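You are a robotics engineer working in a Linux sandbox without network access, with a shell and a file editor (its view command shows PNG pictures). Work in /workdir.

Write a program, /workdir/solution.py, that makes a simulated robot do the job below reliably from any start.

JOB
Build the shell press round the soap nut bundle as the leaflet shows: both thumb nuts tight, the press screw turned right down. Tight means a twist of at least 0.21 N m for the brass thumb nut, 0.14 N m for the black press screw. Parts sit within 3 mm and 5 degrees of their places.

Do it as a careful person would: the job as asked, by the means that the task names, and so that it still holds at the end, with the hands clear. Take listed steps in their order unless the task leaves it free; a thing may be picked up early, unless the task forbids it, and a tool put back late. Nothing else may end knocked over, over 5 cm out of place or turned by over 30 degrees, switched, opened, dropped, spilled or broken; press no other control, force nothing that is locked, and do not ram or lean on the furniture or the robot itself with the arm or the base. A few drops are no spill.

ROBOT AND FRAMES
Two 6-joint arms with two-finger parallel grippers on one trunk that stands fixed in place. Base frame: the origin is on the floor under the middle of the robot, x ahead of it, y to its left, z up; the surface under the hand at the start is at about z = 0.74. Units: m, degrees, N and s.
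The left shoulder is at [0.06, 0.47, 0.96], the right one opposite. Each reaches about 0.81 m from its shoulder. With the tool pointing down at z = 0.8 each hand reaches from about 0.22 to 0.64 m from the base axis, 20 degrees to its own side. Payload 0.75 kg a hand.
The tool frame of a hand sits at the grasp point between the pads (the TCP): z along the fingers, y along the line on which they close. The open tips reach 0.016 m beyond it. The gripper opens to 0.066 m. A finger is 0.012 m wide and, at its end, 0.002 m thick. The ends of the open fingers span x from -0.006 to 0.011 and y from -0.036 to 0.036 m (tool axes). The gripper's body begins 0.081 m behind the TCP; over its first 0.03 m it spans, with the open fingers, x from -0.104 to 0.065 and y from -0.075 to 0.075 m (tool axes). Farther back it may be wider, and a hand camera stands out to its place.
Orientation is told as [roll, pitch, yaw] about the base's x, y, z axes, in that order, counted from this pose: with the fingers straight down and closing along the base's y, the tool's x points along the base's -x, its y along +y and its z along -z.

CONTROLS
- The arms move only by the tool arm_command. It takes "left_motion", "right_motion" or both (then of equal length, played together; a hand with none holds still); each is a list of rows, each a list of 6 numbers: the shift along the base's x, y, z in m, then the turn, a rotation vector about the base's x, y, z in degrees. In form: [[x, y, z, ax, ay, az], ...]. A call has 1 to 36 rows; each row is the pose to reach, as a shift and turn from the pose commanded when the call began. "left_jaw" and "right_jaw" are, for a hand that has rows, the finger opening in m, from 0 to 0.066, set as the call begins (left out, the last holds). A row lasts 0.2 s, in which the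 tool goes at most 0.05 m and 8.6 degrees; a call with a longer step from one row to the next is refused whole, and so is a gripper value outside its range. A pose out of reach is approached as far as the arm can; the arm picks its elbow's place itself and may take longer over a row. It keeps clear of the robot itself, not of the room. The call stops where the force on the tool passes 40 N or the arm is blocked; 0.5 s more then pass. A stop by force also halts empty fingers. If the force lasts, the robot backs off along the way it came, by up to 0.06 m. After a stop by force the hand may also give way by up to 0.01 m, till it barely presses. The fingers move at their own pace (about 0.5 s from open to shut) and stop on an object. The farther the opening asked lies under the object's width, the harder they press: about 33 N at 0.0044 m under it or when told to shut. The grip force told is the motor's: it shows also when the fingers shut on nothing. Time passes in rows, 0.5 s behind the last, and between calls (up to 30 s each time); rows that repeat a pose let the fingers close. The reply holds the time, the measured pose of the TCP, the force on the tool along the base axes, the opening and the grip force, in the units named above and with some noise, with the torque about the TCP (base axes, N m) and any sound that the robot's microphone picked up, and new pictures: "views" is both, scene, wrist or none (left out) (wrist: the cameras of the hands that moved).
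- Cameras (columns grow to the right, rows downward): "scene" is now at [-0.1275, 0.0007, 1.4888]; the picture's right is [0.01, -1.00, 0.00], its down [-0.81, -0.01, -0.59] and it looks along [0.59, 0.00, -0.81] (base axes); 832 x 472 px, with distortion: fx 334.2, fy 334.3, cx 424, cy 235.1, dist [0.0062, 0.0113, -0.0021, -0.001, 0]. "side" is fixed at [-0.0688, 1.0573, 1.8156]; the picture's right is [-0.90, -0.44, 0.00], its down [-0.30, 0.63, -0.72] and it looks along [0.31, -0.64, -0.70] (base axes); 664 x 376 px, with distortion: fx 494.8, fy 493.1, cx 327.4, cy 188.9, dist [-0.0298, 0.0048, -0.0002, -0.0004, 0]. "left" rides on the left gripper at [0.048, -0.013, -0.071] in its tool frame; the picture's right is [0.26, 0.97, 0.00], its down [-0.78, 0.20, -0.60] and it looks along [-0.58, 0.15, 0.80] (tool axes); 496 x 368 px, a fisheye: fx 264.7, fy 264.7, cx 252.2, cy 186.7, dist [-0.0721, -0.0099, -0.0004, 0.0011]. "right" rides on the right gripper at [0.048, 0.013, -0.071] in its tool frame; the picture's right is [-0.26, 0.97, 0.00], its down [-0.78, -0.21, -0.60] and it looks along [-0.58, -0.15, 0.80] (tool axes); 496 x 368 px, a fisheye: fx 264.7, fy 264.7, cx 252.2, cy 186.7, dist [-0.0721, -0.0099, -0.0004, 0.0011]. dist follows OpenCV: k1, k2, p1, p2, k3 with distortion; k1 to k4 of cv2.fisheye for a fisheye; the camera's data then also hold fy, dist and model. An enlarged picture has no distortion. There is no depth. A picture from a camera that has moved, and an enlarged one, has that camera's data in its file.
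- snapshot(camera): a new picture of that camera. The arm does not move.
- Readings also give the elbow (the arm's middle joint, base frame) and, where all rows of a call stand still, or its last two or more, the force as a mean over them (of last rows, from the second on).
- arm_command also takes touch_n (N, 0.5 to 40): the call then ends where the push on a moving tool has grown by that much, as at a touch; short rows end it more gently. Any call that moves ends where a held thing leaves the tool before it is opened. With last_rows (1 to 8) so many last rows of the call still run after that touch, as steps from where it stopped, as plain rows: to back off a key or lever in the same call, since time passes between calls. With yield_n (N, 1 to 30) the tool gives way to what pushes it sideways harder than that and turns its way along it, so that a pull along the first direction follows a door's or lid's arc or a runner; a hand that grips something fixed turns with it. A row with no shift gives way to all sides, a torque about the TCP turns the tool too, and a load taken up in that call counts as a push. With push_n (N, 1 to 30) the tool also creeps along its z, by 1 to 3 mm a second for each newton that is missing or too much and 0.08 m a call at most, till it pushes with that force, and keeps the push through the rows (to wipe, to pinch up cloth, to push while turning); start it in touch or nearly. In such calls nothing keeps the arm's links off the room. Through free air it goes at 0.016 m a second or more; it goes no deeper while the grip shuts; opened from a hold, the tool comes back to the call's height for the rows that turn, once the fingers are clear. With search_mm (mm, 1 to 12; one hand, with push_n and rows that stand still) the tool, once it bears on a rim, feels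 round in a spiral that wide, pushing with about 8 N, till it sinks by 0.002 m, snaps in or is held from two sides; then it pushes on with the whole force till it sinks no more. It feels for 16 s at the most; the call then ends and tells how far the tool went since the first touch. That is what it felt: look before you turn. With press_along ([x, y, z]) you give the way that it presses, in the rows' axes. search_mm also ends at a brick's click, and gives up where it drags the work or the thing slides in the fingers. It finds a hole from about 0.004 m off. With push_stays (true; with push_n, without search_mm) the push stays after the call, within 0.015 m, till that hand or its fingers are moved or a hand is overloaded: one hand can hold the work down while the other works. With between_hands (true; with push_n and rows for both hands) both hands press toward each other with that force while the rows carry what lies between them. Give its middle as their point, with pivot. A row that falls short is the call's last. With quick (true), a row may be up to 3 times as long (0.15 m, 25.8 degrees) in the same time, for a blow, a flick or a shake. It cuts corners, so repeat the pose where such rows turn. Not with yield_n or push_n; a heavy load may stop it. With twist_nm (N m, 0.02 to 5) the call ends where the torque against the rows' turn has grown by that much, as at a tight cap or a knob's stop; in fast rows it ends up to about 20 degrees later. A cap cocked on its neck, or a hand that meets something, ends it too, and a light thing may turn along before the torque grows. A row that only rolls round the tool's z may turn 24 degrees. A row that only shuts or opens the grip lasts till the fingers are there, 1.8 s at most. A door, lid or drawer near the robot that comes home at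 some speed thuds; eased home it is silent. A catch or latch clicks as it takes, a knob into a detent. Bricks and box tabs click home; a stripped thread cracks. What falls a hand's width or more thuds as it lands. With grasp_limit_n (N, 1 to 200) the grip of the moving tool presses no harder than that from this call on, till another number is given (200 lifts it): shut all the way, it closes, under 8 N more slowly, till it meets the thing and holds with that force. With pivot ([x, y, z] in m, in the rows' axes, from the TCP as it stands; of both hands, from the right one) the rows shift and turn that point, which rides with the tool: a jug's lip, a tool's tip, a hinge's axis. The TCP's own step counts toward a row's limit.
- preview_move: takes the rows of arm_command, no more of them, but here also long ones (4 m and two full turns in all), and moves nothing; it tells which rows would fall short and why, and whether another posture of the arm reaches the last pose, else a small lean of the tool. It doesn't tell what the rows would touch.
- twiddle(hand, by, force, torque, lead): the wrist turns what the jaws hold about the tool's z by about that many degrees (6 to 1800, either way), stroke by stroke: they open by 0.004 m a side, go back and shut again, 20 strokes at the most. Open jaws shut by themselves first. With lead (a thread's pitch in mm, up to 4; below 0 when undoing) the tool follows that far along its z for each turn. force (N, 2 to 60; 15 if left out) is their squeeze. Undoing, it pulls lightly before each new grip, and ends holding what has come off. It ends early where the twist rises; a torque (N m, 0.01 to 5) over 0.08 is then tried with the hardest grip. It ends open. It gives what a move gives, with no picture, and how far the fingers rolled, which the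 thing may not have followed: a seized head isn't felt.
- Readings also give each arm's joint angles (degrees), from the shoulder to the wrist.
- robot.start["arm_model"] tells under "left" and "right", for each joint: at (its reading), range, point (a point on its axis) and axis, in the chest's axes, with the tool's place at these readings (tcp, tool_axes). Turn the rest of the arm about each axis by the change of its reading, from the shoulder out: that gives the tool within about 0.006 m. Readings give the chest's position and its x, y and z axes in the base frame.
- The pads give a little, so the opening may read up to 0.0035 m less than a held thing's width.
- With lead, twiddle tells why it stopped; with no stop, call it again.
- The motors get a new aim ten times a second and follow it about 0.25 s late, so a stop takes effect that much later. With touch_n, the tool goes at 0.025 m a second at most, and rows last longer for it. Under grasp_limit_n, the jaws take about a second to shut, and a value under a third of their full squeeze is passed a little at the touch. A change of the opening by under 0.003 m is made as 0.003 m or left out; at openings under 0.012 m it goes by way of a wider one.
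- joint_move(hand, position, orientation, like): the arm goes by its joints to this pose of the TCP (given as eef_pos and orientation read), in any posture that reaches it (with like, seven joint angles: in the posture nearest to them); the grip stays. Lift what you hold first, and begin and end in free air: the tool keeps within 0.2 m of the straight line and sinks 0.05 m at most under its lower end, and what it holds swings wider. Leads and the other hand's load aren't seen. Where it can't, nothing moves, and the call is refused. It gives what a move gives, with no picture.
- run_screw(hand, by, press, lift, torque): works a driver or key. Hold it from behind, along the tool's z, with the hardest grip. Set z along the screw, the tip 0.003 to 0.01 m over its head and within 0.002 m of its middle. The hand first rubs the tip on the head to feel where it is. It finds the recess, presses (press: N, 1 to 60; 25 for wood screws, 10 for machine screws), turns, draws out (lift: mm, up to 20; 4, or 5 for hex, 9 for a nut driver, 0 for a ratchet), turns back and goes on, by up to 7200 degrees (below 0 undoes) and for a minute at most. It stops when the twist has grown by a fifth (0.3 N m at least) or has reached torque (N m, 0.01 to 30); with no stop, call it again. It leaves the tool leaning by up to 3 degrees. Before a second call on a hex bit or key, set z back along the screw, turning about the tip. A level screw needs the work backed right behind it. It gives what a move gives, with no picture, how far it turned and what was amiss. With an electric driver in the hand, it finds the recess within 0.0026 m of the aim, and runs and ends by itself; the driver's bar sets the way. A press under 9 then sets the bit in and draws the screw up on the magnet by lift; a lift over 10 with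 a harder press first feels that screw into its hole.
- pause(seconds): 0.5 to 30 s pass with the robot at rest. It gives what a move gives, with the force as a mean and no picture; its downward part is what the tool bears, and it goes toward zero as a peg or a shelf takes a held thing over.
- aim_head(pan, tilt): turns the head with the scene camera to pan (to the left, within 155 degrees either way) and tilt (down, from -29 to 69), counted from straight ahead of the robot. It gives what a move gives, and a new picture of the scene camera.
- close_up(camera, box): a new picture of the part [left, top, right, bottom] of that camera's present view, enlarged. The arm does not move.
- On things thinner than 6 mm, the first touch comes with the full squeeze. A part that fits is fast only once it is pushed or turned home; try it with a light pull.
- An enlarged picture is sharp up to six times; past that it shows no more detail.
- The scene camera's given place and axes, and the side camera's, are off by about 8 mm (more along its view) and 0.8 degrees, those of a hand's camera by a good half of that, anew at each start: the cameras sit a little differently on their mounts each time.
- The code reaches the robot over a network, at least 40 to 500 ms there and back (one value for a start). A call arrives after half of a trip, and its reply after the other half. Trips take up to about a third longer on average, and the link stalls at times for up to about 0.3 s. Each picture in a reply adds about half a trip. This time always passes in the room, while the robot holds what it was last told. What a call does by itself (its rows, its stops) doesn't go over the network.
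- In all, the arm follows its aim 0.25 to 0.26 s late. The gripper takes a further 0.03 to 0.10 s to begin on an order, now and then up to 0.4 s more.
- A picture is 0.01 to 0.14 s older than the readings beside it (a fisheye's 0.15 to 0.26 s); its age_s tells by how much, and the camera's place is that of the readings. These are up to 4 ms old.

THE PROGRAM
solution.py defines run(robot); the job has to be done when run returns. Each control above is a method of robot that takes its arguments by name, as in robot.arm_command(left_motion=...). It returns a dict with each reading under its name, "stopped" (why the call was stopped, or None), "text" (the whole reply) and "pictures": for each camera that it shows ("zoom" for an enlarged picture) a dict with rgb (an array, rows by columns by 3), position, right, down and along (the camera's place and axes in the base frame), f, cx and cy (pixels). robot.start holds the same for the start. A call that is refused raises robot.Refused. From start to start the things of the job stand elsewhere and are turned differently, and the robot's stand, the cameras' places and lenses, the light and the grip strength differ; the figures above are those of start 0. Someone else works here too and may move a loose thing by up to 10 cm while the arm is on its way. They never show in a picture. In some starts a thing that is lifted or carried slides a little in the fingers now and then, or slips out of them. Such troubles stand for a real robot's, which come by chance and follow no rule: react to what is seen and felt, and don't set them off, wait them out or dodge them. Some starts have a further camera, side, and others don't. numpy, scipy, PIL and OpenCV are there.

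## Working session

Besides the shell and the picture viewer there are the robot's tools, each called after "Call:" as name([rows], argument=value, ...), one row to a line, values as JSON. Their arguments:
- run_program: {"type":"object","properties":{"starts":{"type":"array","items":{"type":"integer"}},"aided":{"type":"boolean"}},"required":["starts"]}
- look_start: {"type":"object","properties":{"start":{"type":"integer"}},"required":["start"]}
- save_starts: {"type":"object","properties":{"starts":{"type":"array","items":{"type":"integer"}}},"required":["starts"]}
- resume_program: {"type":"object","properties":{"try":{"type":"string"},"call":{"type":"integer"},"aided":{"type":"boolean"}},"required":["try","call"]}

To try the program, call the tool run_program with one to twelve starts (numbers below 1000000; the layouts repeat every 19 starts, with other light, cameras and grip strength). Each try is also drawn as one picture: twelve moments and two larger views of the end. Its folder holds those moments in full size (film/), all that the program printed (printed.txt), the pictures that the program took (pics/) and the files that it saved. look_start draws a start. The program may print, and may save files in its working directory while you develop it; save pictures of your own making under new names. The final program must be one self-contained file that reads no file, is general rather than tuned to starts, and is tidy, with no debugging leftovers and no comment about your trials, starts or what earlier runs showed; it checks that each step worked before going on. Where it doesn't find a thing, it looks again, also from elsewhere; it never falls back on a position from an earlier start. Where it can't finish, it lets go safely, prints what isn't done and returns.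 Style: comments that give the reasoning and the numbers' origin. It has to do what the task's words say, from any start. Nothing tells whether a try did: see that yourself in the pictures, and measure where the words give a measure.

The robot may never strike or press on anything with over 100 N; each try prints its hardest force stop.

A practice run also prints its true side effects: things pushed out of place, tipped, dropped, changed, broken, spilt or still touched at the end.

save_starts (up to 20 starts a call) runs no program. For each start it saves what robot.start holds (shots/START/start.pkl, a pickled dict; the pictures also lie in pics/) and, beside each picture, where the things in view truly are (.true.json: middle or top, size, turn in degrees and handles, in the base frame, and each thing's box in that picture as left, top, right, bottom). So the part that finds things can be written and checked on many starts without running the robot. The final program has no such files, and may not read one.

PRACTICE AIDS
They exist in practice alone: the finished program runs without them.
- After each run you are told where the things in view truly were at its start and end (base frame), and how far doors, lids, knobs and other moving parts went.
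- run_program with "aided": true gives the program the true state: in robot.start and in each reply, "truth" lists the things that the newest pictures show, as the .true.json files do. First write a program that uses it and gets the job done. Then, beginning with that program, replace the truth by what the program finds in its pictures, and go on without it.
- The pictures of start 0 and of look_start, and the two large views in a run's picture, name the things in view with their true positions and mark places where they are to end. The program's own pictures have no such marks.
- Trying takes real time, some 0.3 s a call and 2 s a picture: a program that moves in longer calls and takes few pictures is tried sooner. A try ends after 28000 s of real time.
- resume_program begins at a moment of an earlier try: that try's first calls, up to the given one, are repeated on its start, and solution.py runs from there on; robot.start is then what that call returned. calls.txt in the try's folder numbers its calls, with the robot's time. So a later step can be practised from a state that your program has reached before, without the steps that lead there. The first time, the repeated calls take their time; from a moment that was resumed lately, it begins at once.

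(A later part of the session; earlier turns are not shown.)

```bash
cd /workdir && cat src/fit.py src/find.py
```

```text
# ----------------------------------------------------------------------------
# Fitting shapes to pictures
# ----------------------------------------------------------------------------

class Body:
    """Something with a pose, counted from the body that carries it, if any."""

    def __init__(self, name, shape=None, place=None, parent=None):
        self.name, self.shape, self.parent = name, shape, parent
        self.local = np.eye(4) if place is None else place

    @property
    def pose(self):
        return self.local if self.parent is None else self.parent.pose @ self.local

    @pose.setter
    def pose(self, T):
        self.local = T if self.parent is None else inv(self.parent.pose) @ T

    @property
    def position(self):
        return self.pose[:3, 3]

    @property
    def axis(self):
        return self.pose[:3, 2]

    @property
    def middle(self):
        return apply(self.pose, self.shape.middle)

    def hang_on(self, parent):
        T = self.pose
        self.parent = parent
        self.pose = T

    def rides_on(self, other):
        return self is other or (self.parent is not None and self.parent.rides_on(other))


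def gap(a, b, enough=0.03):
    """The clearance between two bodies; beyond enough it is only a lower bound."""
    A, B = a.pose, b.pose
    apart = np.linalg.norm(apply(A, a.shape.middle) - apply(B, b.shape.middle)) - a.shape.radius - b.shape.radius
    if apart > enough:
        return apart
    between = inv(B) @ A
    return min(b.shape.distance(apply(between, a.shape.skin)), a.shape.distance(apply(inv(between), b.shape.skin)))


def freedom(shift=0.0, turn=0.0, axes=np.eye(3), about=None):
    """Columns of one-sigma changes of a pose: shift in mm and turn in degrees along the axes.

    about is the offset from the body's origin of the point that it would turn about.
    """
    shifts = axes * np.broadcast_to(shift, 3) * MM
    turns = axes * np.broadcast_to(turn, 3) * DEG
    lever = np.zeros((3, 3)) if about is None else np.cross(about, turns.T).T
    columns = np.block([[shifts, lever], [np.zeros((3, 3)), turns]])
    return columns[:, np.abs(columns).sum(axis=0) > 0]


class Traces:
    """The visible edge samples of one body in one picture, and how they move with the unknowns."""

    def __init__(self, picture, camera, body, scenery, free, spacing):
        self.picture, self.body = picture, body
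        T, C = body.pose, camera.pose
        eye = C[:3, 3]
        points, tangents, facing = body.shape.outline(apply(inv(T), eye))
        index = np.flatnonzero(facing)
        world = apply(T, points[index])
        shown = picture.shows(apply(inv(C), world))
        index, world = index[shown], world[shown]
        for other in scenery:
            if len(index) and may_hide(other, world, eye):
                # Look from just in front of the edge, so that what it rests on does not hide it.
                back, front = inv(other.pose), world + 2.5 * MM * unit(eye - world)
                grow = -0.25 * MM if other is body else 0.5 * MM
                seen = ~other.shape.hides(apply(back, front), apply(back, eye), grow)
                index, world = index[seen], world[seen]
        inside = apply(inv(C), world)
        pixels = picture.project(inside)
        slopes = np.stack([(picture.project(inside + d * 1e-5) - pixels) / 1e-5 for d in C[:3, :3]], axis=2)
        along = np.einsum('nij,nj->ni', slopes, tangents[index] @ T[:3, :3].T)
        # Thin the samples out to about one in so many pixels of edge.
        keep = np.diff(np.floor(np.cumsum(np.minimum(np.linalg.norm(along, axis=1) * Shape.STEP * MM / spacing, 1))),
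                       prepend=0) > 0
        self.index, self.world, self.pixels, slopes = index[keep], world[keep], pixels[keep], slopes[keep]
        self.normals = unit(along[keep] @ [[0, 1], [-1, 0]])
        self.scale = picture.focal[0] / np.linalg.norm(inside[keep], axis=1)  # pixels a metre
        self.layer = np.round(np.arctan2(*self.normals.T[::-1]) * DIRECTIONS / math.pi).astype(int) % DIRECTIONS
        blocks = [np.zeros((len(slopes), 2, 0))]
        for mover, basis in free.items():
            sign = int(body.rides_on(mover)) - int(camera.rides_on(mover))
            turning = np.cross((self.world - mover.position)[:, None], slopes)
            blocks.append(sign * np.concatenate([slopes, turning], axis=2) @ basis)
        self.motion = np.concatenate(blocks, axis=2)
        self.across = np.einsum('ni,nik->nk', self.normals, self.motion)


def may_hide(body, points, eye):
    aside = np.linalg.norm(np.cross(unit(points - eye), body.middle - eye), axis=1)
    return aside.min() < body.shape.radius + 2 * MM


class Fit:
    """Moves the free bodies so that the targets' edges lie on edges in the pictures.

    views are (picture, camera) pairs, and free tells how far each body may be off (see freedom).
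    The unknowns count in those sigmas, so their prior is a unit Gaussian.
    """

    def __init__(self, views, targets, free, scenery):
        self.views, self.targets, self.free, self.scenery = views, targets, free, scenery
        self.count = sum(basis.shape[1] for basis in free.values())
        self.state = np.zeros(self.count)
        self.covariance = np.eye(self.count)
        self.random = np.random.default_rng(0)
        self.start = {body: body.local for body in free}
        self.start_world = {body: body.pose for body in free}

    def set(self, state):
        self.state, first = state, 0
        for body, basis in self.free.items():
            change = basis @ state[first:first + basis.shape[1]]
            first += basis.shape[1]
            shift, turn = change.reshape(2, 3) @ self.start_world[body][:3, :3]
            body.local = self.start[body] @ pose(shift, rot(turn))

    def undo(self):
        self.set(np.zeros(self.count))

    def traces(self, spacing):
        found = [Traces(picture, camera, body, self.scenery, self.free, spacing)
                 for picture, camera in self.views for body in self.targets]
        return [t for t in found if len(t.index) > 2]

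    def search(self, samples=2500):
        """Finds the right basin by trying many poses against blurred edges, the best ones ever finer."""
        for rounds in ((1.0, 0.4), (0.15,)):
            traces = self.traces(8)
            if not traces:
                break
            sway = np.median(np.concatenate([np.linalg.norm(t.motion, axis=(1, 2)) for t in traces]))
            pool = self.state[None]
            for width in rounds:
                tolerance = max(1.3, 0.17 * sway * width)
                credits = {picture: picture.edge_credit(tolerance) for picture in {t.picture for t in traces}}
                for shrink in (1.0, 0.4):
                    noise = self.random.standard_normal((samples, self.count)) * width * shrink
                    pool = np.vstack([pool, pool[np.arange(samples) % len(pool)] + noise])
                    score = -0.5 * (pool ** 2).sum(axis=1)
                    change = (pool - self.state).astype(np.float32)
                    for t in traces:
                        moved = (change @ t.motion.reshape(-1, self.count).T.astype(np.float32))
                        pixels = t.pixels.astype(np.float32) + moved.reshape(len(pool), -1, 2)
                        score += t.picture.look_up(credits[t.picture], pixels, t.layer).sum(axis=1)
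                    pool = pool[np.argsort(-score)[:25]]
            self.set(pool[0])
        self.covariance = np.eye(self.count) * 0.2 ** 2
        return self

    def refine(self, rounds=3):
        """Least squares on the edges found across the predicted ones, from many starts at first."""
        for number in range(rounds):
            traces = self.traces(4)
            if not traces:
                break
            offsets, weights = [], []
            for t in traces:
                sway = np.sqrt(np.einsum('nk,kl,nl->n', t.across, self.covariance, t.across))
                found = t.picture.edges_across(t.pixels, t.normals, int(np.clip(2.5 * sway.max() + 3, 4, 24)))
                offsets.append(found[0])
                weights.append(found[1])
            offsets, weights = np.vstack(offsets), np.vstack(weights)
            J = np.vstack([t.across for t in traces])
            # An edge is good to half a pixel, and the shapes to about 0.15 mm.
            floor = np.hypot(0.5, 0.15 * MM * np.concatenate([t.scale for t in traces]))
            sway = np.sqrt(np.einsum('nk,kl,nl->n', J, self.covariance, J))
            starts = self.random.multivariate_normal(np.zeros(self.count), self.covariance, 1 if number else 24)
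            starts[0] = 0
            for blur in (0.5, 0.35, 0.25, 0.17, 0.1, 0.05, 0, 0, 0):
                width = np.hypot(floor, blur * sway)
                misses = offsets - (starts @ J.T)[..., None]
                shares = weights * np.exp(-0.5 * np.minimum((misses / width[:, None]) ** 2, 60))
                total = shares.sum(axis=2) + 0.08
                # Neighbouring samples err alike, so about six of them count as one.
                pull = (shares * misses).sum(axis=2) / total / (6 * width ** 2)
                stiffness = (1 - 0.08 / total) / (6 * width ** 2)
                information = (J.T * stiffness[:, None]) @ J + np.eye(self.count)
                gradient = pull @ J - self.state - starts
                starts = starts + np.linalg.solve(information, gradient[..., None])[..., 0]
            best = np.argmax(np.log(total).sum(axis=1) / 6 - 0.5 * ((self.state + starts) ** 2).sum(axis=1))
            self.set(self.state + starts[best])
            self.posterior = np.linalg.inv(information[best])
            self.covariance = 4 * self.posterior
        return self

    def support(self, body=None):
        """The share of the visible edge samples that lie on an edge, and how many there are."""
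        hits = [np.zeros(0)]
        for t in self.traces(4):
            if body is None or t.body is body:
                offsets, weights = t.picture.edges_across(t.pixels, t.normals, 5)
                near = np.abs(offsets) < np.hypot(0.9, 0.3 * MM * t.scale)[:, None]
                hits.append(np.minimum((weights * near).max(axis=1) / 0.4, 1))
        hits = np.concatenate(hits)
        return (float(hits.mean()) if len(hits) else 0.0), len(hits)


# ----------------------------------------------------------------------------
# Finding things in the head camera's picture of the whole table
# ----------------------------------------------------------------------------

def mosaic(tiles):
    """Joins overlapping close-ups of one view; they are exposed differently, so they are blended."""
    f = tiles[0]['f']
    spans = [(np.array([[0, 0], t['rgb'].shape[1::-1]]) - (t['cx'], t['cy'])) * f / t['f'] for t in tiles]
    low, high = np.min(spans, axis=(0, 1)), np.max(spans, axis=(0, 1))
    size = tuple(int(n) for n in high - low)
    total = np.zeros((size[1], size[0], 4), np.float32)
    for tile in tiles:
        k = f / tile['f']
        rows, columns = (np.minimum(np.arange(n) + 1, n - np.arange(n)).clip(0, 60) for n in tile['rgb'].shape[:2])
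        weight = np.outer(rows, columns).astype(np.float32)[..., None]
        onto = np.c_[k * np.eye(2), -low - 0.5 - k * (np.array([tile['cx'], tile['cy']]) - 0.5)]
        total += cv2.warpAffine(np.dstack([tile['rgb'] * weight, weight]), onto, size, flags=cv2.INTER_CUBIC)
    rgb = (total[..., :3] / np.maximum(total[..., 3:], 0.01)).clip(0, 255)
    return Picture({**tiles[0], 'rgb': rgb, 'cx': -low[0], 'cy': -low[1]})


def grid(low, high, step):
    xs, ys = (np.arange(a, b + step / 2, step) for a, b in zip(low, high))
    return np.stack(np.meshgrid(xs, ys), axis=-1).reshape(-1, 2)


def inside_board(board, places):
    """How far the places are inside the board's edge; below zero off the board."""
    flat = (np.asarray(places)[..., :2] - board.position[:2]) @ board.pose[:2, :2]
    return (BOARD_HALF - np.abs(flat)).min(axis=-1)


def surface(board, places):
    return np.where(inside_board(board, places) > 0, BOARD_TOP, TABLE)


def stood(board, shape, axes, places):
    """Where the shape's origin is when it lies with these axes and its middle over the places."""
    depth = ((shape.skin - shape.middle) @ axes.T)[:, 2].min()
    return np.concatenate([places, (surface(board, places) - depth)[..., None]], axis=-1) - axes @ shape.middle


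def support_of(views, body, scenery):
    return Fit(views, [body], {}, scenery).support()


def fit_part(views, part, scenery, board, shift=4.0, tilt=10.0, turn=10.0):
    """Fits a loose part, which may lie tilted. Returns its support: the share of its edges that show."""
    def freedoms(along, up, tilt, turn):
        spin = 0 if part.shape.round else turn
        return np.c_[freedom((along, along, up)),
                     freedom(0, (tilt, tilt, spin), part.pose[:3, :3], part.middle - part.position)]

    Fit(views, [part], {part: freedoms(shift, 2, tilt, turn)}, scenery).search(1500).refine()
    loose, support = part.pose, support_of(views, part, scenery)[0]
    if angle_between(part.axis, UP) < 12 * DEG:
        # Flat on the board or table is the likelier pose, if it explains the edges about as well.
        axes = swing(part.axis, UP) @ loose[:3, :3]
        foot = apply(loose, part.shape.skin[part.shape.skin[:, 2] < 1 * MM])
        on_board = inside_board(board, foot).max() > 2 * MM
        origin = part.middle - axes @ part.shape.middle
        part.pose = pose((*origin[:2], BOARD_TOP if on_board else TABLE), axes)
        Fit(views, [part], {part: freedoms(2, 1, 0, 2)}, scenery).refine()
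        flat = support_of(views, part, scenery)[0]
        if flat > support - 0.04:
            return flat
        part.pose = loose
    return support


def tilts(step):
    """Attitudes of a round part all over the sphere, so many degrees apart."""
    return [rot(UP * a) @ rot([tilt * DEG, 0, 0]) for tilt in range(step, 180, step)
            for a in np.arange(0, 2 * math.pi, step * DEG / math.sin(tilt * DEG))] + [DOWN]


def turn_over(views, part, scenery, board):
    """A tilted part has much the same outline in many attitudes, the bundle most of all. So all are tried
    about its middle, and the one that explains the most edge wins; the less tilted, if they tie."""
    (picture, camera), middle, first = views[0], part.middle, part.pose
    credit = picture.edge_credit(max(2, 0.8 * MM * picture.focal[0] / np.linalg.norm(middle - camera.position)))
    shifts = np.random.default_rng(0).standard_normal((150, 3))
    scores = []
    for axes in tilts(12):
        part.pose = pose(middle - axes @ part.shape.middle, axes)
        t = Traces(picture, camera, part, [part], {part: freedom(1.5)}, 5)
        earned = picture.look_up(credit, t.pixels + np.einsum('nik,sk->sni', t.motion, shifts), t.layer)
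        scores.append(((earned - 0.3).sum(axis=1).max(), part.pose))
    offers = []
    for part.pose in [first] + [T for _, T in sorted(scores, key=lambda item: -item[0])[:4]]:
        fit_part(views, part, scenery, board, 2, 6, 20)
        support, count = support_of(views, part, scenery)
        offers.append(((support - 0.5) * count * (1 + 0.06 * part.axis[2]), support, part.pose))
    _, support, part.pose = max(offers, key=lambda offer: offer[0])
    return support


class Survey:
    """One picture of the work area, in which things are looked for by their outlines.

    What has been found is struck out, so that the rest is sought among the edges left over.
    """

    AREA = (0.20, -0.52), (0.72, 0.52)  # from the robot's base plate to the leaflet, and within reach

    def __init__(self, picture):
        self.picture = picture
        self.camera = Body('scene', place=picture.told)
        self.explained = np.zeros(picture.edges.shape[1:], np.uint8)
        self.credits = {}

    def pixels(self, points):
        return self.picture.project(apply(inv(self.camera.pose), points))

    def view_of(self, body):
        half = (body.shape.radius + 25 * MM) * self.picture.focal[0] / np.linalg.norm(body.middle - self.camera.position)
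        return [(self.picture.around(self.pixels(body.middle), half), self.camera)]

    def strike_out(self, body):
        for skin in body.shape.skins:
            outline = cv2.convexHull(self.pixels(apply(body.pose, skin)).round().astype(np.int32))
            cv2.fillConvexPoly(self.explained, outline, 1)
            cv2.polylines(self.explained, [outline], True, 1, 5)

    def strike_out_edges(self, body):
        """For the board: parts lie on it and across its rim, so only its own edges are taken away."""
        t = Traces(self.picture, self.camera, body, [body], {}, 1)
        for k, layer in enumerate(self.picture.edges):
            band = np.zeros(layer.shape, np.uint8)
            for pixel in t.pixels[(t.layer - k + 1) % DIRECTIONS < 3].round().astype(int):
                cv2.circle(band, tuple(pixel.tolist()), 5, 1, -1)
            layer[band > 0] = False
        self.picture.measure_edges()
        self.credits = {}

    def places(self, board, shape, step):
        """The places of the work area with enough unexplained edge round them to be this shape."""
        places = grid(*self.AREA, step)
        pixels = self.pixels(np.c_[places, surface(board, places) + shape.middle[2]])
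        half = shape.radius * self.picture.focal[0] / np.linalg.norm(board.position - self.camera.position)
        left_over = (self.picture.edges.any(axis=0) & (self.explained == 0)).astype(np.float32)
        length = cv2.boxFilter(left_over, -1, (int(2 * half),) * 2, normalize=False)
        behind_board = apply(inv(board.pose), np.c_[places, 0 * places[:, 0]])[:, 1] > BOARD_HALF[1] + 25 * MM
        return places[(self.picture.look_up(length[None], pixels, 0) > 2.5 * half) & ~behind_board]

    def scan(self, shape, poses, tolerance):
        """Scores the shape at many poses, given as (axes, origins) pairs; the best ones come first."""
        if tolerance not in self.credits:
            self.credits[tolerance] = self.picture.edge_credit(tolerance)
        credit, back = self.credits[tolerance], inv(self.camera.pose)
        focal, centre = self.picture.focal.astype(np.float32), self.picture.centre.astype(np.float32)
        found = []
        for axes, origins in poses:
            # The outline changes little over 15 cm, so one serves a whole block of places.
            blocks = np.floor(origins[:, :2] / 0.15) @ (1, 100)
            for block in np.unique(blocks):
                these = origins[blocks == block]
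                trial = Body('trial', shape, pose(these.mean(axis=0), axes))
                t = Traces(self.picture, self.camera, trial, [trial], {}, max(5, 150 * shape.radius))
                if len(t.index) < 12:
                    continue
                points = (apply(back, t.world).astype(np.float32)
                          + ((these - trial.position) @ back[:3, :3].T).astype(np.float32)[:, None])
                pixels = points[..., :2] / points[..., 2:] * focal + centre
                earned = self.picture.look_up(credit, pixels, t.layer)
                score = (earned * (1 - 0.8 * self.picture.look_up(self.explained[None], pixels, 0))).mean(axis=1)
                for _ in range(2):
                    best = np.argmax(score)
                    found.append((score[best], pose(these[best], axes)))
                    score[np.linalg.norm(these - these[best], axis=1) < 20 * MM] = -1
        return [T for score, T in sorted(found, key=lambda item: -item[0]) if score > 0.12]

    def find_board(self, board):
        """Finds the board, long side towards the robot; as it lies level, it also levels the camera."""
        places = grid((0.40, -0.30), (0.66, 0.30), 10 * MM)
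        origins = np.c_[places, np.full(len(places), TABLE)]
        poses = [(rot(UP * turn * DEG), origins) for turn in range(-120, -59, 2)]
        for T in self.scan(board.shape, poses, 9)[:3]:
            board.pose, self.camera.pose = T, self.picture.told
            free = {self.camera: freedom(8, 0.8), board: freedom((10, 10, 0), (0, 0, 2))}
            if Fit([(self.picture, self.camera)], [board], free, [board]).search(1200).refine(4).support()[0] > 0.45:
                self.strike_out_edges(board)
                return True
        return False

    def find_board_again(self, board):
        """The head has not moved, but the board lies loose on the table."""
        view, before = [(self.picture, self.camera)], board.pose
        fit = Fit(view, [board], {board: freedom((4, 4, 0), (0, 0, 1))}, [board]).search(800).refine(4)
        if fit.support()[0] < 0.45 and not self.find_board(board):
            board.pose = before
        self.strike_out_edges(board)

    def candidates(self, part, board, scenery, toppled):
        """The best few fitted poses of a part, standing or in any attitude, with their support."""
        shape = part.shape
        attitudes = [rot(UP * a) for a in np.arange(0, shape.period, shape.period / shape.turns)]
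        if toppled and part.name == 'bridge':  # one end propped up, rolled over an edge, on its side or back
            tips = [(0, 13), (0, 25), (0, -13), (0, -25), (22, 0), (-22, 0), (90, 0), (-90, 0), (180, 0)]
            attitudes = [axes @ rot([roll * DEG, pitch * DEG, 0]) for axes in attitudes for roll, pitch in tips]
        elif toppled:
            attitudes = tilts(22)
        step = max(2.5 * MM, shape.radius / 20)
        places = self.places(board, shape, step)
        poses = [(axes, stood(board, shape, axes, places)) for axes in attitudes]
        results, tried = [], []
        for T in self.scan(shape, poses, 2.5 if step < 3 * MM else 5):
            trial = Body(part.name, shape, T)
            if any(np.linalg.norm(trial.middle - middle) < 15 * MM and angle_between(trial.axis, axis) < 30 * DEG
                   for middle, axis in tried):
                continue
            tried.append((trial.middle, trial.axis))
            tilt = 0 if part.name == 'frame' else 10
            support = fit_part(self.view_of(trial), trial, scenery + [trial], board, 1.2 * step / MM, tilt, 5)
            results.append((support, trial.pose))
            if len(results) == (6 if toppled else 3):
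                break
        return results

    def find(self, parts, board, known):
        """Finds the parts, the clearest first. Returns those that it did not find."""
        missing, known = list(parts), list(known)
        for toppled, enough in ((False, 0.75), (True, 0.68)):
            offers = []
            for part in missing:
                if not any(part.shape is other.shape for _, other, _ in offers):
                    offers += [(support, part, T) for attitude in {False, toppled}
                               for support, T in self.candidates(part, board, known, attitude)]
            for support, like, T in sorted(offers, key=lambda offer: -offer[0]):
                part = next((part for part in missing if part.shape is like.shape), None)
                trial = Body('trial', like.shape, T)
                if part and support > enough and all(gap(trial, other) > -4 * MM for other in known if other is not board):
                    part.pose = T
                    if part.axis[2] < 0.98 and part.name != 'bridge':
                        turn_over(self.view_of(part), part, known + [part], board)
                    missing.remove(part)
                    known.append(part)
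                    self.strike_out(part)
        return missing
```

```bash
cd /workdir && cat build.sh dev.sh lg.sh exp/wrap.py rl.py; cat tmp/t21.py; ls runs
```

```text
#!/bin/sh
# build.sh extra...   -> solution.py
cd /workdir && cat src/geom.py src/parts.py src/fit.py src/find.py src/kin.py src/arm.py "$@" > solution.py && python3 -m py_compile solution.py && wc -l solution.py
#!/bin/sh
# dev.sh [run ck code]  -> solution.py with the logging wrapper
cd /workdir && ./build.sh src/cell.py src/job.py exp/wrap.py
if [ -n "$1" ]; then printf 'RESUME = ("%s", %s, """%s""")\n' "$1" "$2" "$3" >> solution.py; fi
#!/bin/sh
# lg.sh runprefix [from] [to] [width]
d=$(ls -d /workdir/runs/$1* | head -1)
sed 's/  */ /g; s/\[ /[/g; s/^ //; s/arm_com //' $d/log.txt | awk -v a=${2:-0} -v b=${3:-99999} '($1+0>=a && $1+0<=b) || $1 !~ /^[0-9]+$/' | cut -c1-${4:-230}


# ---- development wrapper (not part of the final program) ----
import os, pickle, time, traceback, glob
np.set_printoptions(precision=1, suppress=True, linewidth=200)
_LOG = open('log.txt', 'w')
_N = [0]; _T = [0.0]; _JOB = [None]; _TRUTH = {}
os.makedirs('looks', exist_ok=True)
_U = np.repeat([MM, DEG], 3)
def log(*a): print('%3d %4.0f' % (_N[0], _T[0]), *a, file=_LOG, flush=True)
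def _ps(b): return '%s t%.1f' % (b.position / MM, angle_between(b.axis, UP) / DEG) + ('' if b.shape.round else ' y%.1f' % (heading(b.pose[:, 0]) / DEG))

def _state(J):
    c = J.cell; bodies = [c.board, c.frame] + c.parts
    def par(b): return None if b.parent is None else 'frame' if b.parent is c.frame else [a.name for a in J.arms if a.hand is b.parent][0]
    return dict(bodies=[(b.local.copy(), par(b), {k: v for k, v in vars(b).items() if isinstance(v, (bool, int, float))}) for b in bodies],
                arms=[dict(cam=a.camera.local, seen=a.error.seen, command=a.command, expected=a.expected, slack=a.slack, read=a.read, opening=a.opening,
                           held=a.held and c.parts.index(a.held)) for a in J.arms],
                head={k: v for k, v in (J.eyes.head or {}).items() if k != 'rgb'}, head_pose=J.eyes.head_pose, n=_N[0])
def _restore(J, s):
    c = J.cell
    for b, (local, par, attrs) in zip([c.board, c.frame] + c.parts, s['bodies']):
        b.parent = None if par is None else c.frame if par == 'frame' else [a.hand for a in J.arms if a.name == par][0]
        b.local = pose(local[:3, 3], Rotation.from_matrix(local[:3, :3]).as_matrix())
        for k in ('found', 'fitted', 'started', 'tight'):
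            if k in attrs: setattr(b, k, attrs[k])
    for a, d in zip(J.arms, s['arms']):
        a.camera.local, a.error.seen, a.expected, a.slack = d['cam'], list(d['seen']), d['expected'], d['slack']
        a.command = d.get('command', d['read']); a.error.solve(); a.held = None if d['held'] is None else c.parts[d['held']]
        a.read = d['read']; a.hand.pose = a.error.true(a.read); a.opening = d['opening']
        for f, side in zip(a.fingers, (1, -1)): f.local = pose((0, side * a.opening / 2, 0))
    J.eyes.head, J.eyes.head_pose = s['head'], s['head_pose']; _N[0] = s['n']

def _hook(cls, name, before=None, after=None):
    if not hasattr(cls, name): return
    f = getattr(cls, name)
    def g(self, *a, **k):
        ctx = before(self, *a, **k) if before else None
        try: r = f(self, *a, **k)
        except Setback as e:
            if not getattr(e, 'logged', 0): log('!! SETBACK in', name, ':', e); e.logged = 1
            if after and name == 'look': after(self, None, ctx, *a, **k)
            raise
        if after: after(self, r, ctx, *a, **k)
        return r
    setattr(cls, name, g)

_PICS = []
def _call_after(M, r, ctx, control, **k):
    _N[0] += 1; _T[0] = r.get('t', _T[0]) or _T[0]
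    for t in r.get('truth') or []:
        if isinstance(t, dict): _TRUTH.setdefault(_N[0], []).append(t)
    if control in ('snapshot', 'close_up'): _PICS.extend(r['pictures'].values()); return
    s = ''
    for a in M.arms:
        if a.name + '_motion' in k or k.get('hand') == a.name:
            s += ' %s %s o%.1f F%s w%s' % (a.name[0], a.hand.position / MM, a.opening / MM, np.array(r[a.name + '_ft_force']).round().astype(int), np.array(r[a.name + '_joint angles'][4:]).round().astype(int))
            if 'twist_nm' in k or 'grasp_limit_n' in k or abs(a.twist) > .08: s += ' tw%.2f g%.0f lag%.1f' % (a.twist, r[a.name + '_grip_force'], wrap(a.expected[5] - a.joints[5]) / DEG)
            if a.held: s += ' %s%s' % (a.held.name[:3], (inv(_JOB[0].cell.frame.pose @ a.held.seat) @ a.held.pose)[:3, 3] / MM)
    log('  ', control[:7], s, r.get('stopped') or '')
    extra = [l for l in r['text'].split('\n') if l.strip() and not any(l.startswith(w) for w in ('chest', 'left_', 'right_', 'head pan', 't:', 'left joints', 'right joints'))]
    if control == 'twiddle' or extra and control != 'aim_head':
        log('     TEXT', {x: y for x, y in k.items() if 'motion' not in x}, ' / '.join(extra))
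_hook(Motion, 'call', after=_call_after)

def _overlay(pic, cam, bodies, scenery):
    im = np.ascontiguousarray(pic.rgb[..., ::-1]).astype(np.uint8)
    for t in Fit([(pic, cam)], bodies, {}, scenery).traces(5):
        o, w = pic.edges_across(t.pixels, t.normals, 5)
        ok = (w * (np.abs(o) < np.hypot(0.9, 0.3e-3 * t.scale)[:, None])).max(1) > 0.2
        for p, g in zip(t.pixels, ok): cv2.circle(im, (int(p[0] * 16), int(p[1] * 16)), 14, (0, 255, 0) if g else (255, 0, 255), -1, cv2.LINE_AA, 4)
    return im
def _look_before(E, arm, focus=None, *a, **k):
    _PICS.clear(); s = focus or arm.held
    return arm.hand.pose, s and (s.local if s is arm.held else s.pose), _state(_JOB[0])
def _look_after(E, r, ctx, arm, focus=None, *a, **k):
    c = E.cell; s = focus or arm.held; pics = [Picture(p) for p in _PICS]
    if not pics: return
    pickle.dump((ctx[2], arm.name, focus and ([c.board, c.frame] + c.parts).index(focus), _PICS), open('looks/%03d.pkl' % _N[0], 'wb'))
    v = [(p, arm.camera) for p in pics]
    m = 'LOOK %s d%s sup %.2f/%d' % (arm.name[0], difference(arm.hand.pose, ctx[0]) / _U, *Fit(v[:1], c.standing(), {}, c.scenery()).support())
    if s:
        d = difference(s.local if s is arm.held else s.pose, ctx[1]) / _U
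        m += ' | %s sup %.2f/%d d%s %s' % (s.name, *support_of(v[-1:], s, c.scenery()), d, _ps(s) if s is not arm.held else '')
        if s.parent is c.frame: o = inv(s.seat) @ s.local; m += ' seat%s t%.1f' % (o[:3, 3] / MM, angle_between(o[:3, 2], UP) / DEG)
    log(m)
    ims = [_overlay(p, arm.camera, c.standing() + ([arm.held] if arm.held else []), c.scenery()) for p in pics]
    cv2.imwrite('looks/%03d.jpg' % _N[0], np.hstack([cv2.resize(i, (i.shape[1] * 368 // i.shape[0], 368), interpolation=cv2.INTER_AREA) for i in ims]))
_hook(Eyes, 'look', _look_before, _look_after)
def _survey_before(E, *a, **k): _PICS.clear(); return _state(_JOB[0])
def _survey_after(E, r, ctx, *a, **k):
    c = E.cell
    pickle.dump((ctx, _PICS), open('looks/%03d_survey.pkl' % _N[0], 'wb'))
    log('SURVEY', ' | '.join(b.name[:3] + (_ps(b) if getattr(b, 'found', 1) else ' MISSING') for b in [c.frame] + c.parts if not getattr(b, 'fitted', 0)))
_hook(Eyes, 'survey', _survey_before, _survey_after)
_hook(Eyes, 'calibrate', lambda E, a: a.camera.local, lambda E, r, ctx, a: log('MOUNT', a.name, difference(a.camera.local, ctx) / _U))
_hook(Cell, 'plan', None, lambda C, r, ctx, part, *a, **k: log('PLAN', part.name, r[0].name, r[1], None if r[3] is None else r[3][:3, 3] / MM))
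_hook(Cell, 'plan_drag', None, lambda C, r, ctx: log('DRAG', [(a.name, (np.array(w) / (1, MM, DEG, DEG)).round().tolist()) for a, w in r[0].items()], r[1][:3, 3] / MM, heading(r[1][:, 0]) / DEG))
def _mark(name):
    def before(J, *a, **k):
        log('==', name, *[x.name for x in a if hasattr(x, 'name')])
        pickle.dump(_state(J), open('ck_%03d.pkl' % _N[0], 'wb'))
    _hook(Job, name, before)
for _n in ('bring_frame', 'take_posts', 'drag', 'fit', 'pick', 'set_down', 'insert', 'release', 'screw_on', 'check_seated', 'recover', 'finish'): _mark(_n)
def _settle_after(J, r, ctx, arm, T, within, point=PAD, **k):
    log('   settled', (apply(arm.hand.pose, point) - apply(T, point)) @ T[:3, :3] / MM, 'rot', difference(arm.hand.pose, T)[3:] / DEG)
_hook(Job, 'settle', None, _settle_after)

RESUME = None
class Shim:
    def __init__(self, real, start): self.real, self.start = real, start
    def __getattr__(self, n): return getattr(self.real, n)
def run(robot):
    t0 = time.time()
    if RESUME and robot.start["t"] > 0:
        first = pickle.load(open('/workdir/runs/%s/start.pkl' % RESUME[0], 'rb'))
        robot = Shim(robot, first)
    pickle.dump(robot.start, open('start.pkl', 'wb'))
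    J = _JOB[0] = Job(robot)
    try:
        if isinstance(robot, Shim):
            _restore(J, pickle.load(open('/workdir/runs/%s/ck_%03d.pkl' % RESUME[:2], 'rb')))
            exec(RESUME[2], {**globals(), 'J': J, 'c': J.cell, 'left': J.arms[0], 'right': J.arms[1], 'M': J.motion})
        else:
            J.run()
    except Exception:
        log(traceback.format_exc()); print('EXC', traceback.format_exc().strip().split('\n')[-1])
    print('fitted', sum(p.fitted for p in J.cell.parts), 'real %.0f s' % (time.time() - t0))
# replay helpers: load(run, n) -> J with the state before look n and the pictures of that look
import sys,os,pickle,glob,numpy as np,cv2
sys.path.insert(0,'/workdir'); from devlib import *
G={}
for n in 'geom parts fit find kin arm cell job'.split(): exec(compile(open('/workdir/src/%s.py'%n).read(),n,'exec'),G)
w=open('/workdir/exp/wrap.py').read()
G['_N']=[0]
exec(w[w.index('def _ps('):w.index('def _hook(')],G); exec(w[w.index('def _overlay('):w.index('def _look_before(')],G)
globals().update({k:v for k,v in G.items() if not k.startswith('__')})
ps,overlay=G['_ps'],G['_overlay']; U=np.repeat([MM,DEG],3)
class Replay:
    def __init__(s,start,pics): s.start,s.pics=start,list(pics)
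    def snapshot(s,camera): return {'pictures':{camera:s.pics.pop(0)}}
    def close_up(s,camera,box): return {'pictures':{'zoom':s.pics.pop(0)}}
def rundir(run): return sorted(glob.glob('/workdir/runs/%s*'%run))[0]
def start_of(d):
    f=d+'/start.pkl'; return pickle.load(open(f,'rb'))
def load(run,n):
    d=rundir(run); st,arm,focus,pics=pickle.load(open(d+'/looks/%03d.pkl'%n,'rb'))
    J=Job(Replay(start_of(d),pics)); G['_restore'](J,st); c=J.cell
    arm=[a for a in J.arms if a.name==arm][0]
    return J,arm,(None if focus is None else ([c.board,c.frame]+c.parts)[focus]),pics
def load_survey(run,n):
    d=rundir(run); st,pics=pickle.load(open(d+'/looks/%03d_survey.pkl'%n,'rb'))
    J=Job(Replay(start_of(d),pics)); G['_restore'](J,st); return J,pics
def load_ck(run,n):
    d=rundir(run); J=Job(Replay(start_of(d),[])); G['_restore'](J,pickle.load(open(d+'/ck_%03d.pkl'%n,'rb'))); return J
# offline planner check on the survey logs
import sys,time,os; sys.path.insert(0,'/workdir')
from devlib import *
globals().update(src(*['src/%s.py'%n for n in 'geom parts fit find kin arm cell job'.split()]))
class R: pass
for s in map(int,sys.argv[1:]):
    r=R(); r.start=pickle.load(open(f'shots/{s}/start.pkl','rb')); J=Job(r); c=J.cell
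    for a in J.arms: a.read=a.hand.pose=J.rest_pose(a); a.expected=a.joints
    T=[t for t in json.load(open(f'shots/{s}/pics/000_scene.true.json'))['things'] if t['name'] in SHORT]
    for b in [c.board,c.frame]+c.parts:
        t=next((t for t in T if SHORT[t['name']]==b.name),None)
        if not t: print('no truth',b.name); continue
        T.remove(t); b.found=True
        b.pose=pose(np.array(t['centre'])-[0,0,t['size'][2]/2],about_z(t['yaw']*DEG))
        if b.name in('ram','bundle','nut'): b.local[2,3]=max(b.local[2,3],.748)
    t0=time.time()
    w,goal=c.plan_drag(); out=[' '.join(f'{a.name[0]}{v[0]:+d} h{v[1]/MM:.0f} l{v[2]/DEG:.0f} a{v[3]/DEG:.0f}' for a,v in w.items())+f' goal {[int(c.can_drag(nudged(c.frame.pose,difference(goal,c.frame.pose)*k/8),w)) for k in range(1,9)]} {time.time()-t0:.0f}s']
    c.frame.pose=goal; out.append('y%.0f'%(c.frame.position[1]/MM))
    if os.environ.get('DRAG'): print(s,out); continue
    for p in c.parts:
        if not p.found: continue
        t0=time.time(); o=p.name[:3]
        try:
          for k in range(3):
            arm,lean,T_,place,pl=c.plan(p); o+=f' {arm.name[0]}{lean}'
            if place is None: break
            p.pose=place; o+='>(%.2f,%.2f)'%tuple(place[:2,3])
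        except Setback as e: o+=' FAIL'
        p.hang_on(c.frame); p.local=p.seat; out.append(o+f' {time.time()-t0:.0f}s')
    print(s,' | '.join(out),flush=True)
002_start0
003_start0
004_start9
005_start28
005_start47
005_start9
007_start0
007_start1
007_start10
007_start11
007_start12
007_start2
007_start3
007_start4
007_start5
007_start6
007_start7
007_start8
008_start1
008_start2
009_start2
010_start2
011_start2
012_start2
013_start1
013_start2
014_start0
015_start0
016_start0
017_start0
017_start8
018_start0
019_start0
020_start0
021_start0
022_start0
023_start0
024_start0
025_start0
```

```bash
cd /workdir && tail -n 32 solution.py | cut -c1-220; ./lg.sh 025 0 9999 200 | tail -n 70
```

```text
    try:
        if isinstance(robot, Shim):
            _restore(J, pickle.load(open('/workdir/runs/%s/ck_%03d.pkl' % RESUME[:2], 'rb')))
            exec(RESUME[2], {**globals(), 'J': J, 'c': J.cell, 'left': J.arms[0], 'right': J.arms[1], 'M': J.motion})
        else:
            J.run()
    except Exception:
        log(traceback.format_exc()); print('EXC', traceback.format_exc().strip().split('\n')[-1])
    print('fitted', sum(p.fitted for p in J.cell.parts), 'real %.0f s' % (time.time() - t0))
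RESUME = ("021_start0", 265, """
arm=right
def truth(tag):
    r=M.call('snapshot',camera='right')
    log(tag,[(t['centre'],t['yaw'],t['foot_top_z']) for t in r.get('truth',[]) if 'nut' in t['name'] and t['centre'][2]>.85 and 'brass' in t['name']])
M.relax([arm]); M.anchor(arm); nut=arm.held; T0=arm.hand.pose
def regrip(back,limit):
    M.roll(arm,back,23*DEG,wait=3,jaws=0.040)
    T=pose(T0[:3,3]-UP*n*MM,swing(arm.hand.axis,-UP)@arm.hand.pose[:3,:3])
    if np.linalg.norm((arm.hand.position-T[:3,3])/(1.5,1.5,2.5))>MM: J.settle(arm,T,(1.5,1.5,2.5))
    M.jaws([arm],0.0,grasp_limit_n=limit)
for n in range(8):
    st=M.roll(arm,160*DEG-arm.expected[5],23*DEG,twist_nm=0.1); truth(n)
    if st: break
    regrip(-320*DEG,12)
for k in range(4):
    M.roll(arm,3*DEG,0.5*DEG,twist_nm=2)
truth('slip')
M.relax([arm]); regrip(-60*DEG,200)
for k in range(8):
    M.roll(arm,2*DEG,0.5*DEG,twist_nm=2)
truth('end')
""")
266 538 r [288.6 37.6 910.4] o26.6 F[4 8 5] w[0 92 3] nut[0.8 -0.3 5.7] 
267 539 joint_m r [288.4 37. 910.5] o26.6 F[0 -1 9] w[0 92 3] nut[0.2 -0.1 5.8] 
268 541 r [288.2 37.5 909.9] o26.6 F[-2 -2 7] w[0 92 160] tw0.04 g34 lag0.3 nut[1.6 0. 5.2] 
269 541 0 [([0.29, 0.047, 0.895], -4.0, [0.888, 0.902])]
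270 547 r [287.7 35.8 900.3] o40.6 F[1 3 1] w[0 92 -160] nut[-0.5 0.4 -4.4] 
271 548 r [288.2 35.4 899.8] o40.6 F[2 2 -1] w[0 92 -160] nut[-1. -0.2 -4.9] 
272 550 r [288.8 35. 899.9] o40.6 F[5 11 0] w[0 91 -160] nut[-1.3 -0.9 -4.8] 
273 552 r [289.1 36. 905.1] o40.6 F[3 8 -1] w[0 92 -160] nut[-0.2 -1.2 0.4] 
274 554 r [288.9 37.8 908.5] o40.6 F[4 10 1] w[0 92 -159] nut[1.8 -1.1 3.8] 
274 554 settled [0.9 -0.2 2. ] rot [-0.2 -0. -0.1]
275 557 r [287.9 37.3 906.4] o27.4 F[1 1 -1] w[0 91 -159] tw0.01 g10 lag-0.2 nut[1.3 -0.1 1.7] 
276 560 r [288.3 37.5 909.9] o27.4 F[5 9 2] w[0 91 160] tw0.04 g10 lag0.3 nut[1.7 -0.2 5.2] 
277 560 1 [([0.29, 0.047, 0.894], 47.0, [0.887, 0.901])]
278 566 r [287.1 37.3 909.4] o40.3 F[4 10 1] w[0 91 -159] nut[1.4 0.6 4.7] 
279 568 r [287. 36.3 909.8] o27.2 F[1 2 0] w[0 91 -160] tw-0.02 g10 lag-0.1 nut[0.3 0.7 5.1] 
280 572 r [288. 36.1 912. ] o27.4 F[-1 -3 -1] w[0 91 159] tw0.02 g10 lag0.7 nut[0.2 0. 7.3] 
281 572 2 [([0.29, 0.047, 0.893], 92.0, [0.886, 0.9])]
282 577 r [286.7 37. 909.4] o40.3 F[5 9 0] w[0 91 -160] nut[1. 1. 4.7] 
283 579 r [286.5 36.9 907.6] o40.3 F[5 10 1] w[0 90 -160] nut[0.9 1.2 2.9] 
284 580 r [287.8 36.4 909. ] o40.3 F[2 4 1] w[0 90 -160] nut[0.5 -0.2 4.3] 
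284 580 settled [-0.7 0.1 -0.5] rot [-0. -0.3 0. ]
285 584 r [287. 36.3 909.2] o27.4 F[2 5 6] w[0 91 -160] tw-0.02 g10 lag-0.1 nut[0.3 0.7 4.5] 
286 588 r [288.1 36.7 908.2] o27.4 F[-2 -4 0] w[0 91 160] tw0.06 g10 lag0.5 nut[0.7 -0.2 3.5] 
287 588 3 [([0.29, 0.047, 0.892], 137.0, [0.885, 0.899])]
288 594 r [288.7 36.5 907.5] o40.3 F[1 4 2] w[0 91 -159] nut[0.5 -1.1 2.8] 
289 596 r [287.4 36.8 905.7] o27.2 F[0 2 2] w[0 91 -160] tw-0.03 g10 lag-0.3 nut[0.8 0.3 1. ] 
290 601 r [288.3 36.1 904.6] o27.4 F[3 9 5] w[0 91 160] tw0.04 g10 lag0.4 nut[0.1 -0.2 -0.1] 
291 601 4 [([0.29, 0.047, 0.891], 178.0, [0.884, 0.898])]
292 606 r [288.6 36.6 908.1] o40.3 F[2 4 0] w[0 91 -160] nut[0.6 -0.9 3.4] 
293 609 r [287.4 36.7 904.9] o27.4 F[1 2 -1] w[0 91 -160] tw-0.02 g10 lag-0.3 nut[0.7 0.3 0.2] 
294 613 r [288.1 36.9 905.4] o27.4 F[3 6 4] w[0 91 160] tw0.03 g10 lag0.3 nut[0.9 -0.1 0.7] 
295 613 5 [([0.29, 0.047, 0.89], -136.0, [0.883, 0.897])]
296 619 r [288.4 37.1 907. ] o40.3 F[3 5 1] w[0 91 -160] nut[1.1 -0.7 2.3] 
297 621 r [288. 37.2 906.5] o26.9 F[-1 -3 0] w[0 91 -160] tw-0.00 g10 lag-0.2 nut[1.2 -0.2 1.8] 
298 626 r [288. 37. 905.8] o26.9 F[1 5 0] w[0 91 160] tw0.02 g9 lag0.5 nut[1. -0. 1.1] 
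299 626 6 [([0.29, 0.047, 0.888], -94.0, [0.881, 0.895])]
300 632 r [288.4 36.7 909.4] o40.0 F[-4 -7 -1] w[0 91 -160] nut[0.7 -0.7 4.7] 
301 633 r [287.8 37.1 901. ] o40.0 F[-4 -8 -1] w[0 91 -160] nut[1. 0.1 -3.7] 
302 636 r [287.8 37.8 904.7] o40.0 F[2 7 1] w[0 90 -160] nut[1.9 0.1 0. ] 
302 636 settled [0.1 -1.1 -0.2] rot [0.1 0.3 -0. ]
303 638 r [287.9 36.9 904.8] o27.4 F[0 2 0] w[0 90 -160] tw0.05 g10 lag0.0 nut[1. -0. 0.1] 
304 642 r [285.1 35.8 904.9] o27.2 F[-1 -2 4] w[0 91 32] tw-0.18 g9 lag128.3 nut[-1.1 3.3 0.2] stopped in row 9 (right hand): the torque grew by the amount asked; the commanded pose is now the measure
304 642 TEXT {'twist_nm': 0.1} stopped in row 9 (right hand): the torque grew by the amount asked; the commanded pose is now the measured one
305 642 7 [([0.29, 0.047, 0.888], 132.0, [0.881, 0.895])]
306 644 r [285.3 35.9 904.8] o26.9 F[-1 -3 0] w[0 91 33] tw0.04 g10 lag1.8 nut[-1. 3.1 0.1] 
307 647 r [285.3 36. 904.8] o26.9 F[-2 -2 0] w[0 91 36] tw0.09 g10 lag1.9 nut[-0.9 3.1 0.1] 
308 649 r [285.3 36.3 904.7] o26.9 F[0 0 2] w[0 91 38] tw0.11 g10 lag2.4 nut[-0.6 3. -0. ] 
309 651 r [284.9 36.3 904.6] o26.9 F[-4 -7 -1] w[0 91 41] tw0.14 g10 lag2.5 nut[-0.6 3.4 -0.1] 
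310 651 slip [([0.29, 0.047, 0.888], 132.0, [0.881, 0.895])]
311 653 r [284.9 36.3 904.7] o26.9 F[-5 -10 0] w[0 91 40] nut[-0.6 3.4 -0. ] 
312 656 r [286. 38.3 908.2] o40.0 F[-5 -9 -1] w[1 92 -20] nut[1.6 2.4 3.5] 
313 657 r [290.1 39.2 904.1] o40.0 F[1 0 2] w[2 91 -22] nut[2.8 -1.7 -0.6] 
314 659 r [289.8 36.9 901.6] o40.0 F[5 10 0] w[1 91 -21] nut[0.2 -1.6 -3.1] 
314 659 settled [-0.1 -1.3 1.9] rot [0. 0.8 0.7]
315 661 r [288.5 37.4 901.7] o26.9 F[4 8 0] w[1 91 -21] tw-0.00 g32 lag0.5 nut[0.6 -0.2 -3. ] 
316 663 r [288.5 37.4 901.7] o26.9 F[3 6 0] w[1 91 -21] tw0.25 g33 lag2.1 nut[0.6 -0.2 -3. ] 
317 664 r [288.4 37.4 901.7] o26.9 F[2 4 0] w[1 91 -19] tw0.21 g33 lag2.4 nut[0.6 -0.1 -3. ] 
318 666 r [288.4 37.4 901.8] o26.9 F[3 5 0] w[1 91 -17] tw0.28 g33 lag2.4 nut[0.6 -0.1 -2.9] 
319 668 r [288.5 37.7 901.7] o26.9 F[4 11 2] w[1 90 -15] tw0.26 g32 lag2.3 nut[1. -0.3 -3. ] 
320 669 r [288.4 37.6 901.7] o26.9 F[0 1 0] w[0 90 -13] tw0.25 g33 lag2.1 nut[0.9 -0.2 -3. ] 
321 671 r [288.4 37.8 901.7] o26.9 F[4 8 0] w[0 90 -11] tw0.34 g33 lag2.5 nut[1.1 -0.3 -3. ] 
322 673 r [288.4 37.7 901.7] o26.6 F[-1 0 0] w[0 90 -9] tw0.26 g33 lag2.3 nut[1. -0.3 -3. ] 
323 674 r [288.3 37.5 901.8] o26.6 F[1 3 0] w[0 90 -8] tw0.27 g34 lag2.9 nut[0.8 -0.2 -2.9] 
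324 674 end [([0.29, 0.047, 0.888], 127.0, [0.881, 0.895])]
```

```bash
cd /workdir && ls runs/025_start0 runs/025_start0/film; cat runs/025_start0/printed.txt | tail -5; ./lg.sh 021 238 270 200
```

```text
runs/025_start0:
calls.txt
film
film.png
log.txt
looks
pics
printed.txt
solution.py
start.pkl

runs/025_start0/film:
00_534s.png
01_534s.png
02_566s.png
03_566s.png
04_596s.png
05_596s.png
06_632s.png
07_632s.png
08_666s.png
09_666s.png
10_675s.png
11_675s.png
fitted 6 real 293 s
238 488 r [289.7 -24.7 920.7] o43.7 F[0 1 -2] w[-3 93 -28] 
238 488 == check_seated right bridge
240 488 LOOK r d[0.1 1. 0.5 -0.2 0. -0.1] sup 0.91/458 | bridge sup 0.95/256 d[-0. 0.4 0.2 -0.4 -0.1 -0.1] [287.1 -29.9 869.8] t0.4 y89.4 seat[-0. 0.8 -0.6] t0.4
240 488 == fit nut
240 488 PLAN nut right 0 None
240 488 == pick right nut
241 495 r [510.1 -302. 819.1] o51.8 F[1 1 2] w[0 63 -2] 
243 495 LOOK r d[-0.1 -0.5 1.3 0.3 0.4 0.9] sup 0.80/235 | nut sup 0.95/93 d[-0.1 0.7 -0.9 -0. 0. 0. ] [513.5 -302.2 746.9] t0.0
244 499 r [511. -300.8 776.3] o51.8 F[-4 -2 2] w[1 59 -2] 
246 499 LOOK r d[0.2 -0.5 1. 0.2 0.4 0.2] sup 0.88/243 | nut sup 0.94/93 d[-0.8 -0. 0.4 -0. -0. 0. ] [512.7 -302.2 747.4] t0.0
247 502 r [514.8 -300.9 774.1] o51.8 F[0 -1 1] w[1 57 -2] 
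247 502 settled [-1.5 0.5 -0.7] rot [0.2 -0.4 -0.2]
248 503 r [514.6 -301.9 770.3] o51.8 F[0 0 2] w[1 57 -2] 
249 505 r [513.8 -302.5 769. ] o51.8 F[2 0 1] w[0 57 -2] 
250 507 r [513.4 -302.6 769.6] o51.8 F[0 0 1] w[0 57 -2] 
250 507 settled [0.5 -0.7 0.8] rot [-0.1 0.1 -0.2]
251 509 r [513.2 -301.8 769.4] o26.6 F[-1 0 4] w[1 57 -2] 
252 511 r [512.1 -302.7 800.8] o26.6 F[1 1 -3] w[1 62 -2] nut[-336.8 -226.6 -103.5] 
252 511 == insert right
253 516 r [369.8 -28.7 950.8] o26.6 F[-4 -7 -2] w[0 96 2] nut[-64.7 -81.7 46.4] 
254 519 r [294. 38.1 930.1] o26.6 F[0 0 1] w[0 96 3] nut[1.6 -5.5 25.7] 
256 519 LOOK r d[-0.2 0.5 -0.4 -0. 0.1 0. ] sup 0.84/385 | nut sup 0.95/82 d[-0.1 0.1 0.2 0.1 -0.2 -0. ] 
257 522 r [290.4 35.7 913.2] o26.6 F[5 12 0] w[0 93 3] nut[-1.2 -2.2 8.5] 
258 525 r [289.2 36.1 915.6] o26.6 F[4 10 1] w[0 94 3] nut[-0.8 -0.9 10.9] 
259 527 r [288.2 35.9 916.2] o26.6 F[6 12 0] w[0 94 3] nut[-1. 0.1 11.5] 
260 529 r [288.4 37. 922.1] o26.6 F[4 9 1] w[0 94 3] nut[0.3 -0.2 17.5] 
260 529 settled [-0.3 -0. -4.1] rot [0.1 -0.1 -0. ]
262 529 LOOK r d[-0.1 0.3 -0. -0.1 -0.1 0. ] sup 0.90/410 | nut sup 0.92/82 d[0. 0. -0. -0. -0. -0.] 
263 532 r [286.5 37.2 913.3] o26.6 F[3 5 0] w[1 93 3] nut[0.4 1.8 8.6] 
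264 534 r [287.4 36.8 918.2] o26.6 F[3 5 0] w[1 94 3] nut[-0.1 0.9 13.5] 
264 534 settled [0.5 0.7 -1.1] rot [0. 0.2 0.1]
265 536 r [288.1 37.5 910.6] o26.6 F[3 6 3] w[0 92 3] nut[0.7 0.2 5.9] 
265 536 == screw_on right
266 607 twiddle r [288.6 36.3 900.6] o63.3 F[-1 -1 0] w[1 91 175] nut[0.3 -0.1 -4.1] 
266 607 TEXT {'hand': 'right', 'by': 1080, 'torque': 0.3, 'lead': 1.25} fingers rolled: 423.0 / strokes: 8
267 610 r [291.1 35.3 928.4] o63.3 F[-4 -10 -2] w[1 97 175] 
267 610 == check_seated right nut
269 610 LOOK r d[-0.2 0. -0.2 -0. -0. 0. ] sup 0.82/582 | nut sup 0.96/92 d[-0. 0.7 7.9 -0. -1.6 0.1] [288.1 37.3 886.4] t0.6 seat[0.5 0.5 4. ] t0.6
269 610 !! SETBACK in check_seated : the nut does not sit right
269 610 Traceback (most recent call last):
File "solution.py", line 1928, in run
exec(RESUME[2], globals(), {'J': J, 'c': J.cell, 'left': J.arms[0], 'right': J.arms[1]})
~~~~^^^^^^^^^^^^^^^^^^^^^^^^^^^^^^^^^^^^^^^^^^^^^^^^^^^^^^^^^^^^^^^^^^^^^^^^^^^^^^^^^^^^
File "<string>", line 2, in <module>
File "solution.py", line 1845, in g
try: r = f(self, *a, **k)
~^^^^^^^^^^^^^^^
File "solution.py", line 1794, in fit
return self.check_seated(arm, part)
~~~~~~~~~~~~~~~~~^^^^^^^^^^^
File "solution.py", line 1845, in g
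try: r = f(self, *a, **k)
~^^^^^^^^^^^^^^^
File "solution.py", line 1769, in check_seated
raise Setback('the %s does not sit right' % part.name)
<run_path>.Setback: the nut does not sit right
```

```bash
cd /workdir && ./dev.sh 021_start0 265 "
arm=right
def truth(tag):
    r=M.call('snapshot',camera='right')
    log(tag,[t for t in r.get('truth',[]) if 'nut' in t['name'] and t['centre'][2]>.85 and 'brass' in t['name']] if tag=='first' else [(t['centre'],t['yaw']) for t in r.get('truth',[]) if 'nut' in t['name'] and t['centre'][2]>.85 and 'brass' in t['name']])
M.call('pause',seconds=0.5); M.anchor(arm); T0=arm.hand.pose; truth('first')
def regrip(z):
    M.roll(arm,-100*DEG-arm.expected[5],23*DEG,wait=3,jaws=0.040)
    T=pose((.2885,.0372,z),swing(arm.hand.axis,-UP)@arm.hand.pose[:3,:3])
    J.settle(arm,T,(1,1,1.5))
    M.jaws([arm],0.0)
def tw(): log('tw',[round(-np.dot(M.call('pause',seconds=0.5)['right_wrist_torque'],arm.read[:3,2]),2) for _ in range(3)])
M.roll(arm,20*DEG,2*DEG,twist_nm=2); tw(); truth('20 slow')
M.roll(arm,40*DEG,8*DEG,twist_nm=2); tw(); truth('40 mid')
M.roll(arm,80*DEG,23*DEG,twist_nm=2); tw(); truth('80 fast')
regrip(.8995)
M.roll(arm,30*DEG,3*DEG,twist_nm=2); tw(); truth('deep')
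for t in (0.22,0.3,0.45):
    M.call('twiddle',hand='right',by=20,torque=t,lead=1.25); truth(t)
"
```

```text
1960 solution.py
```

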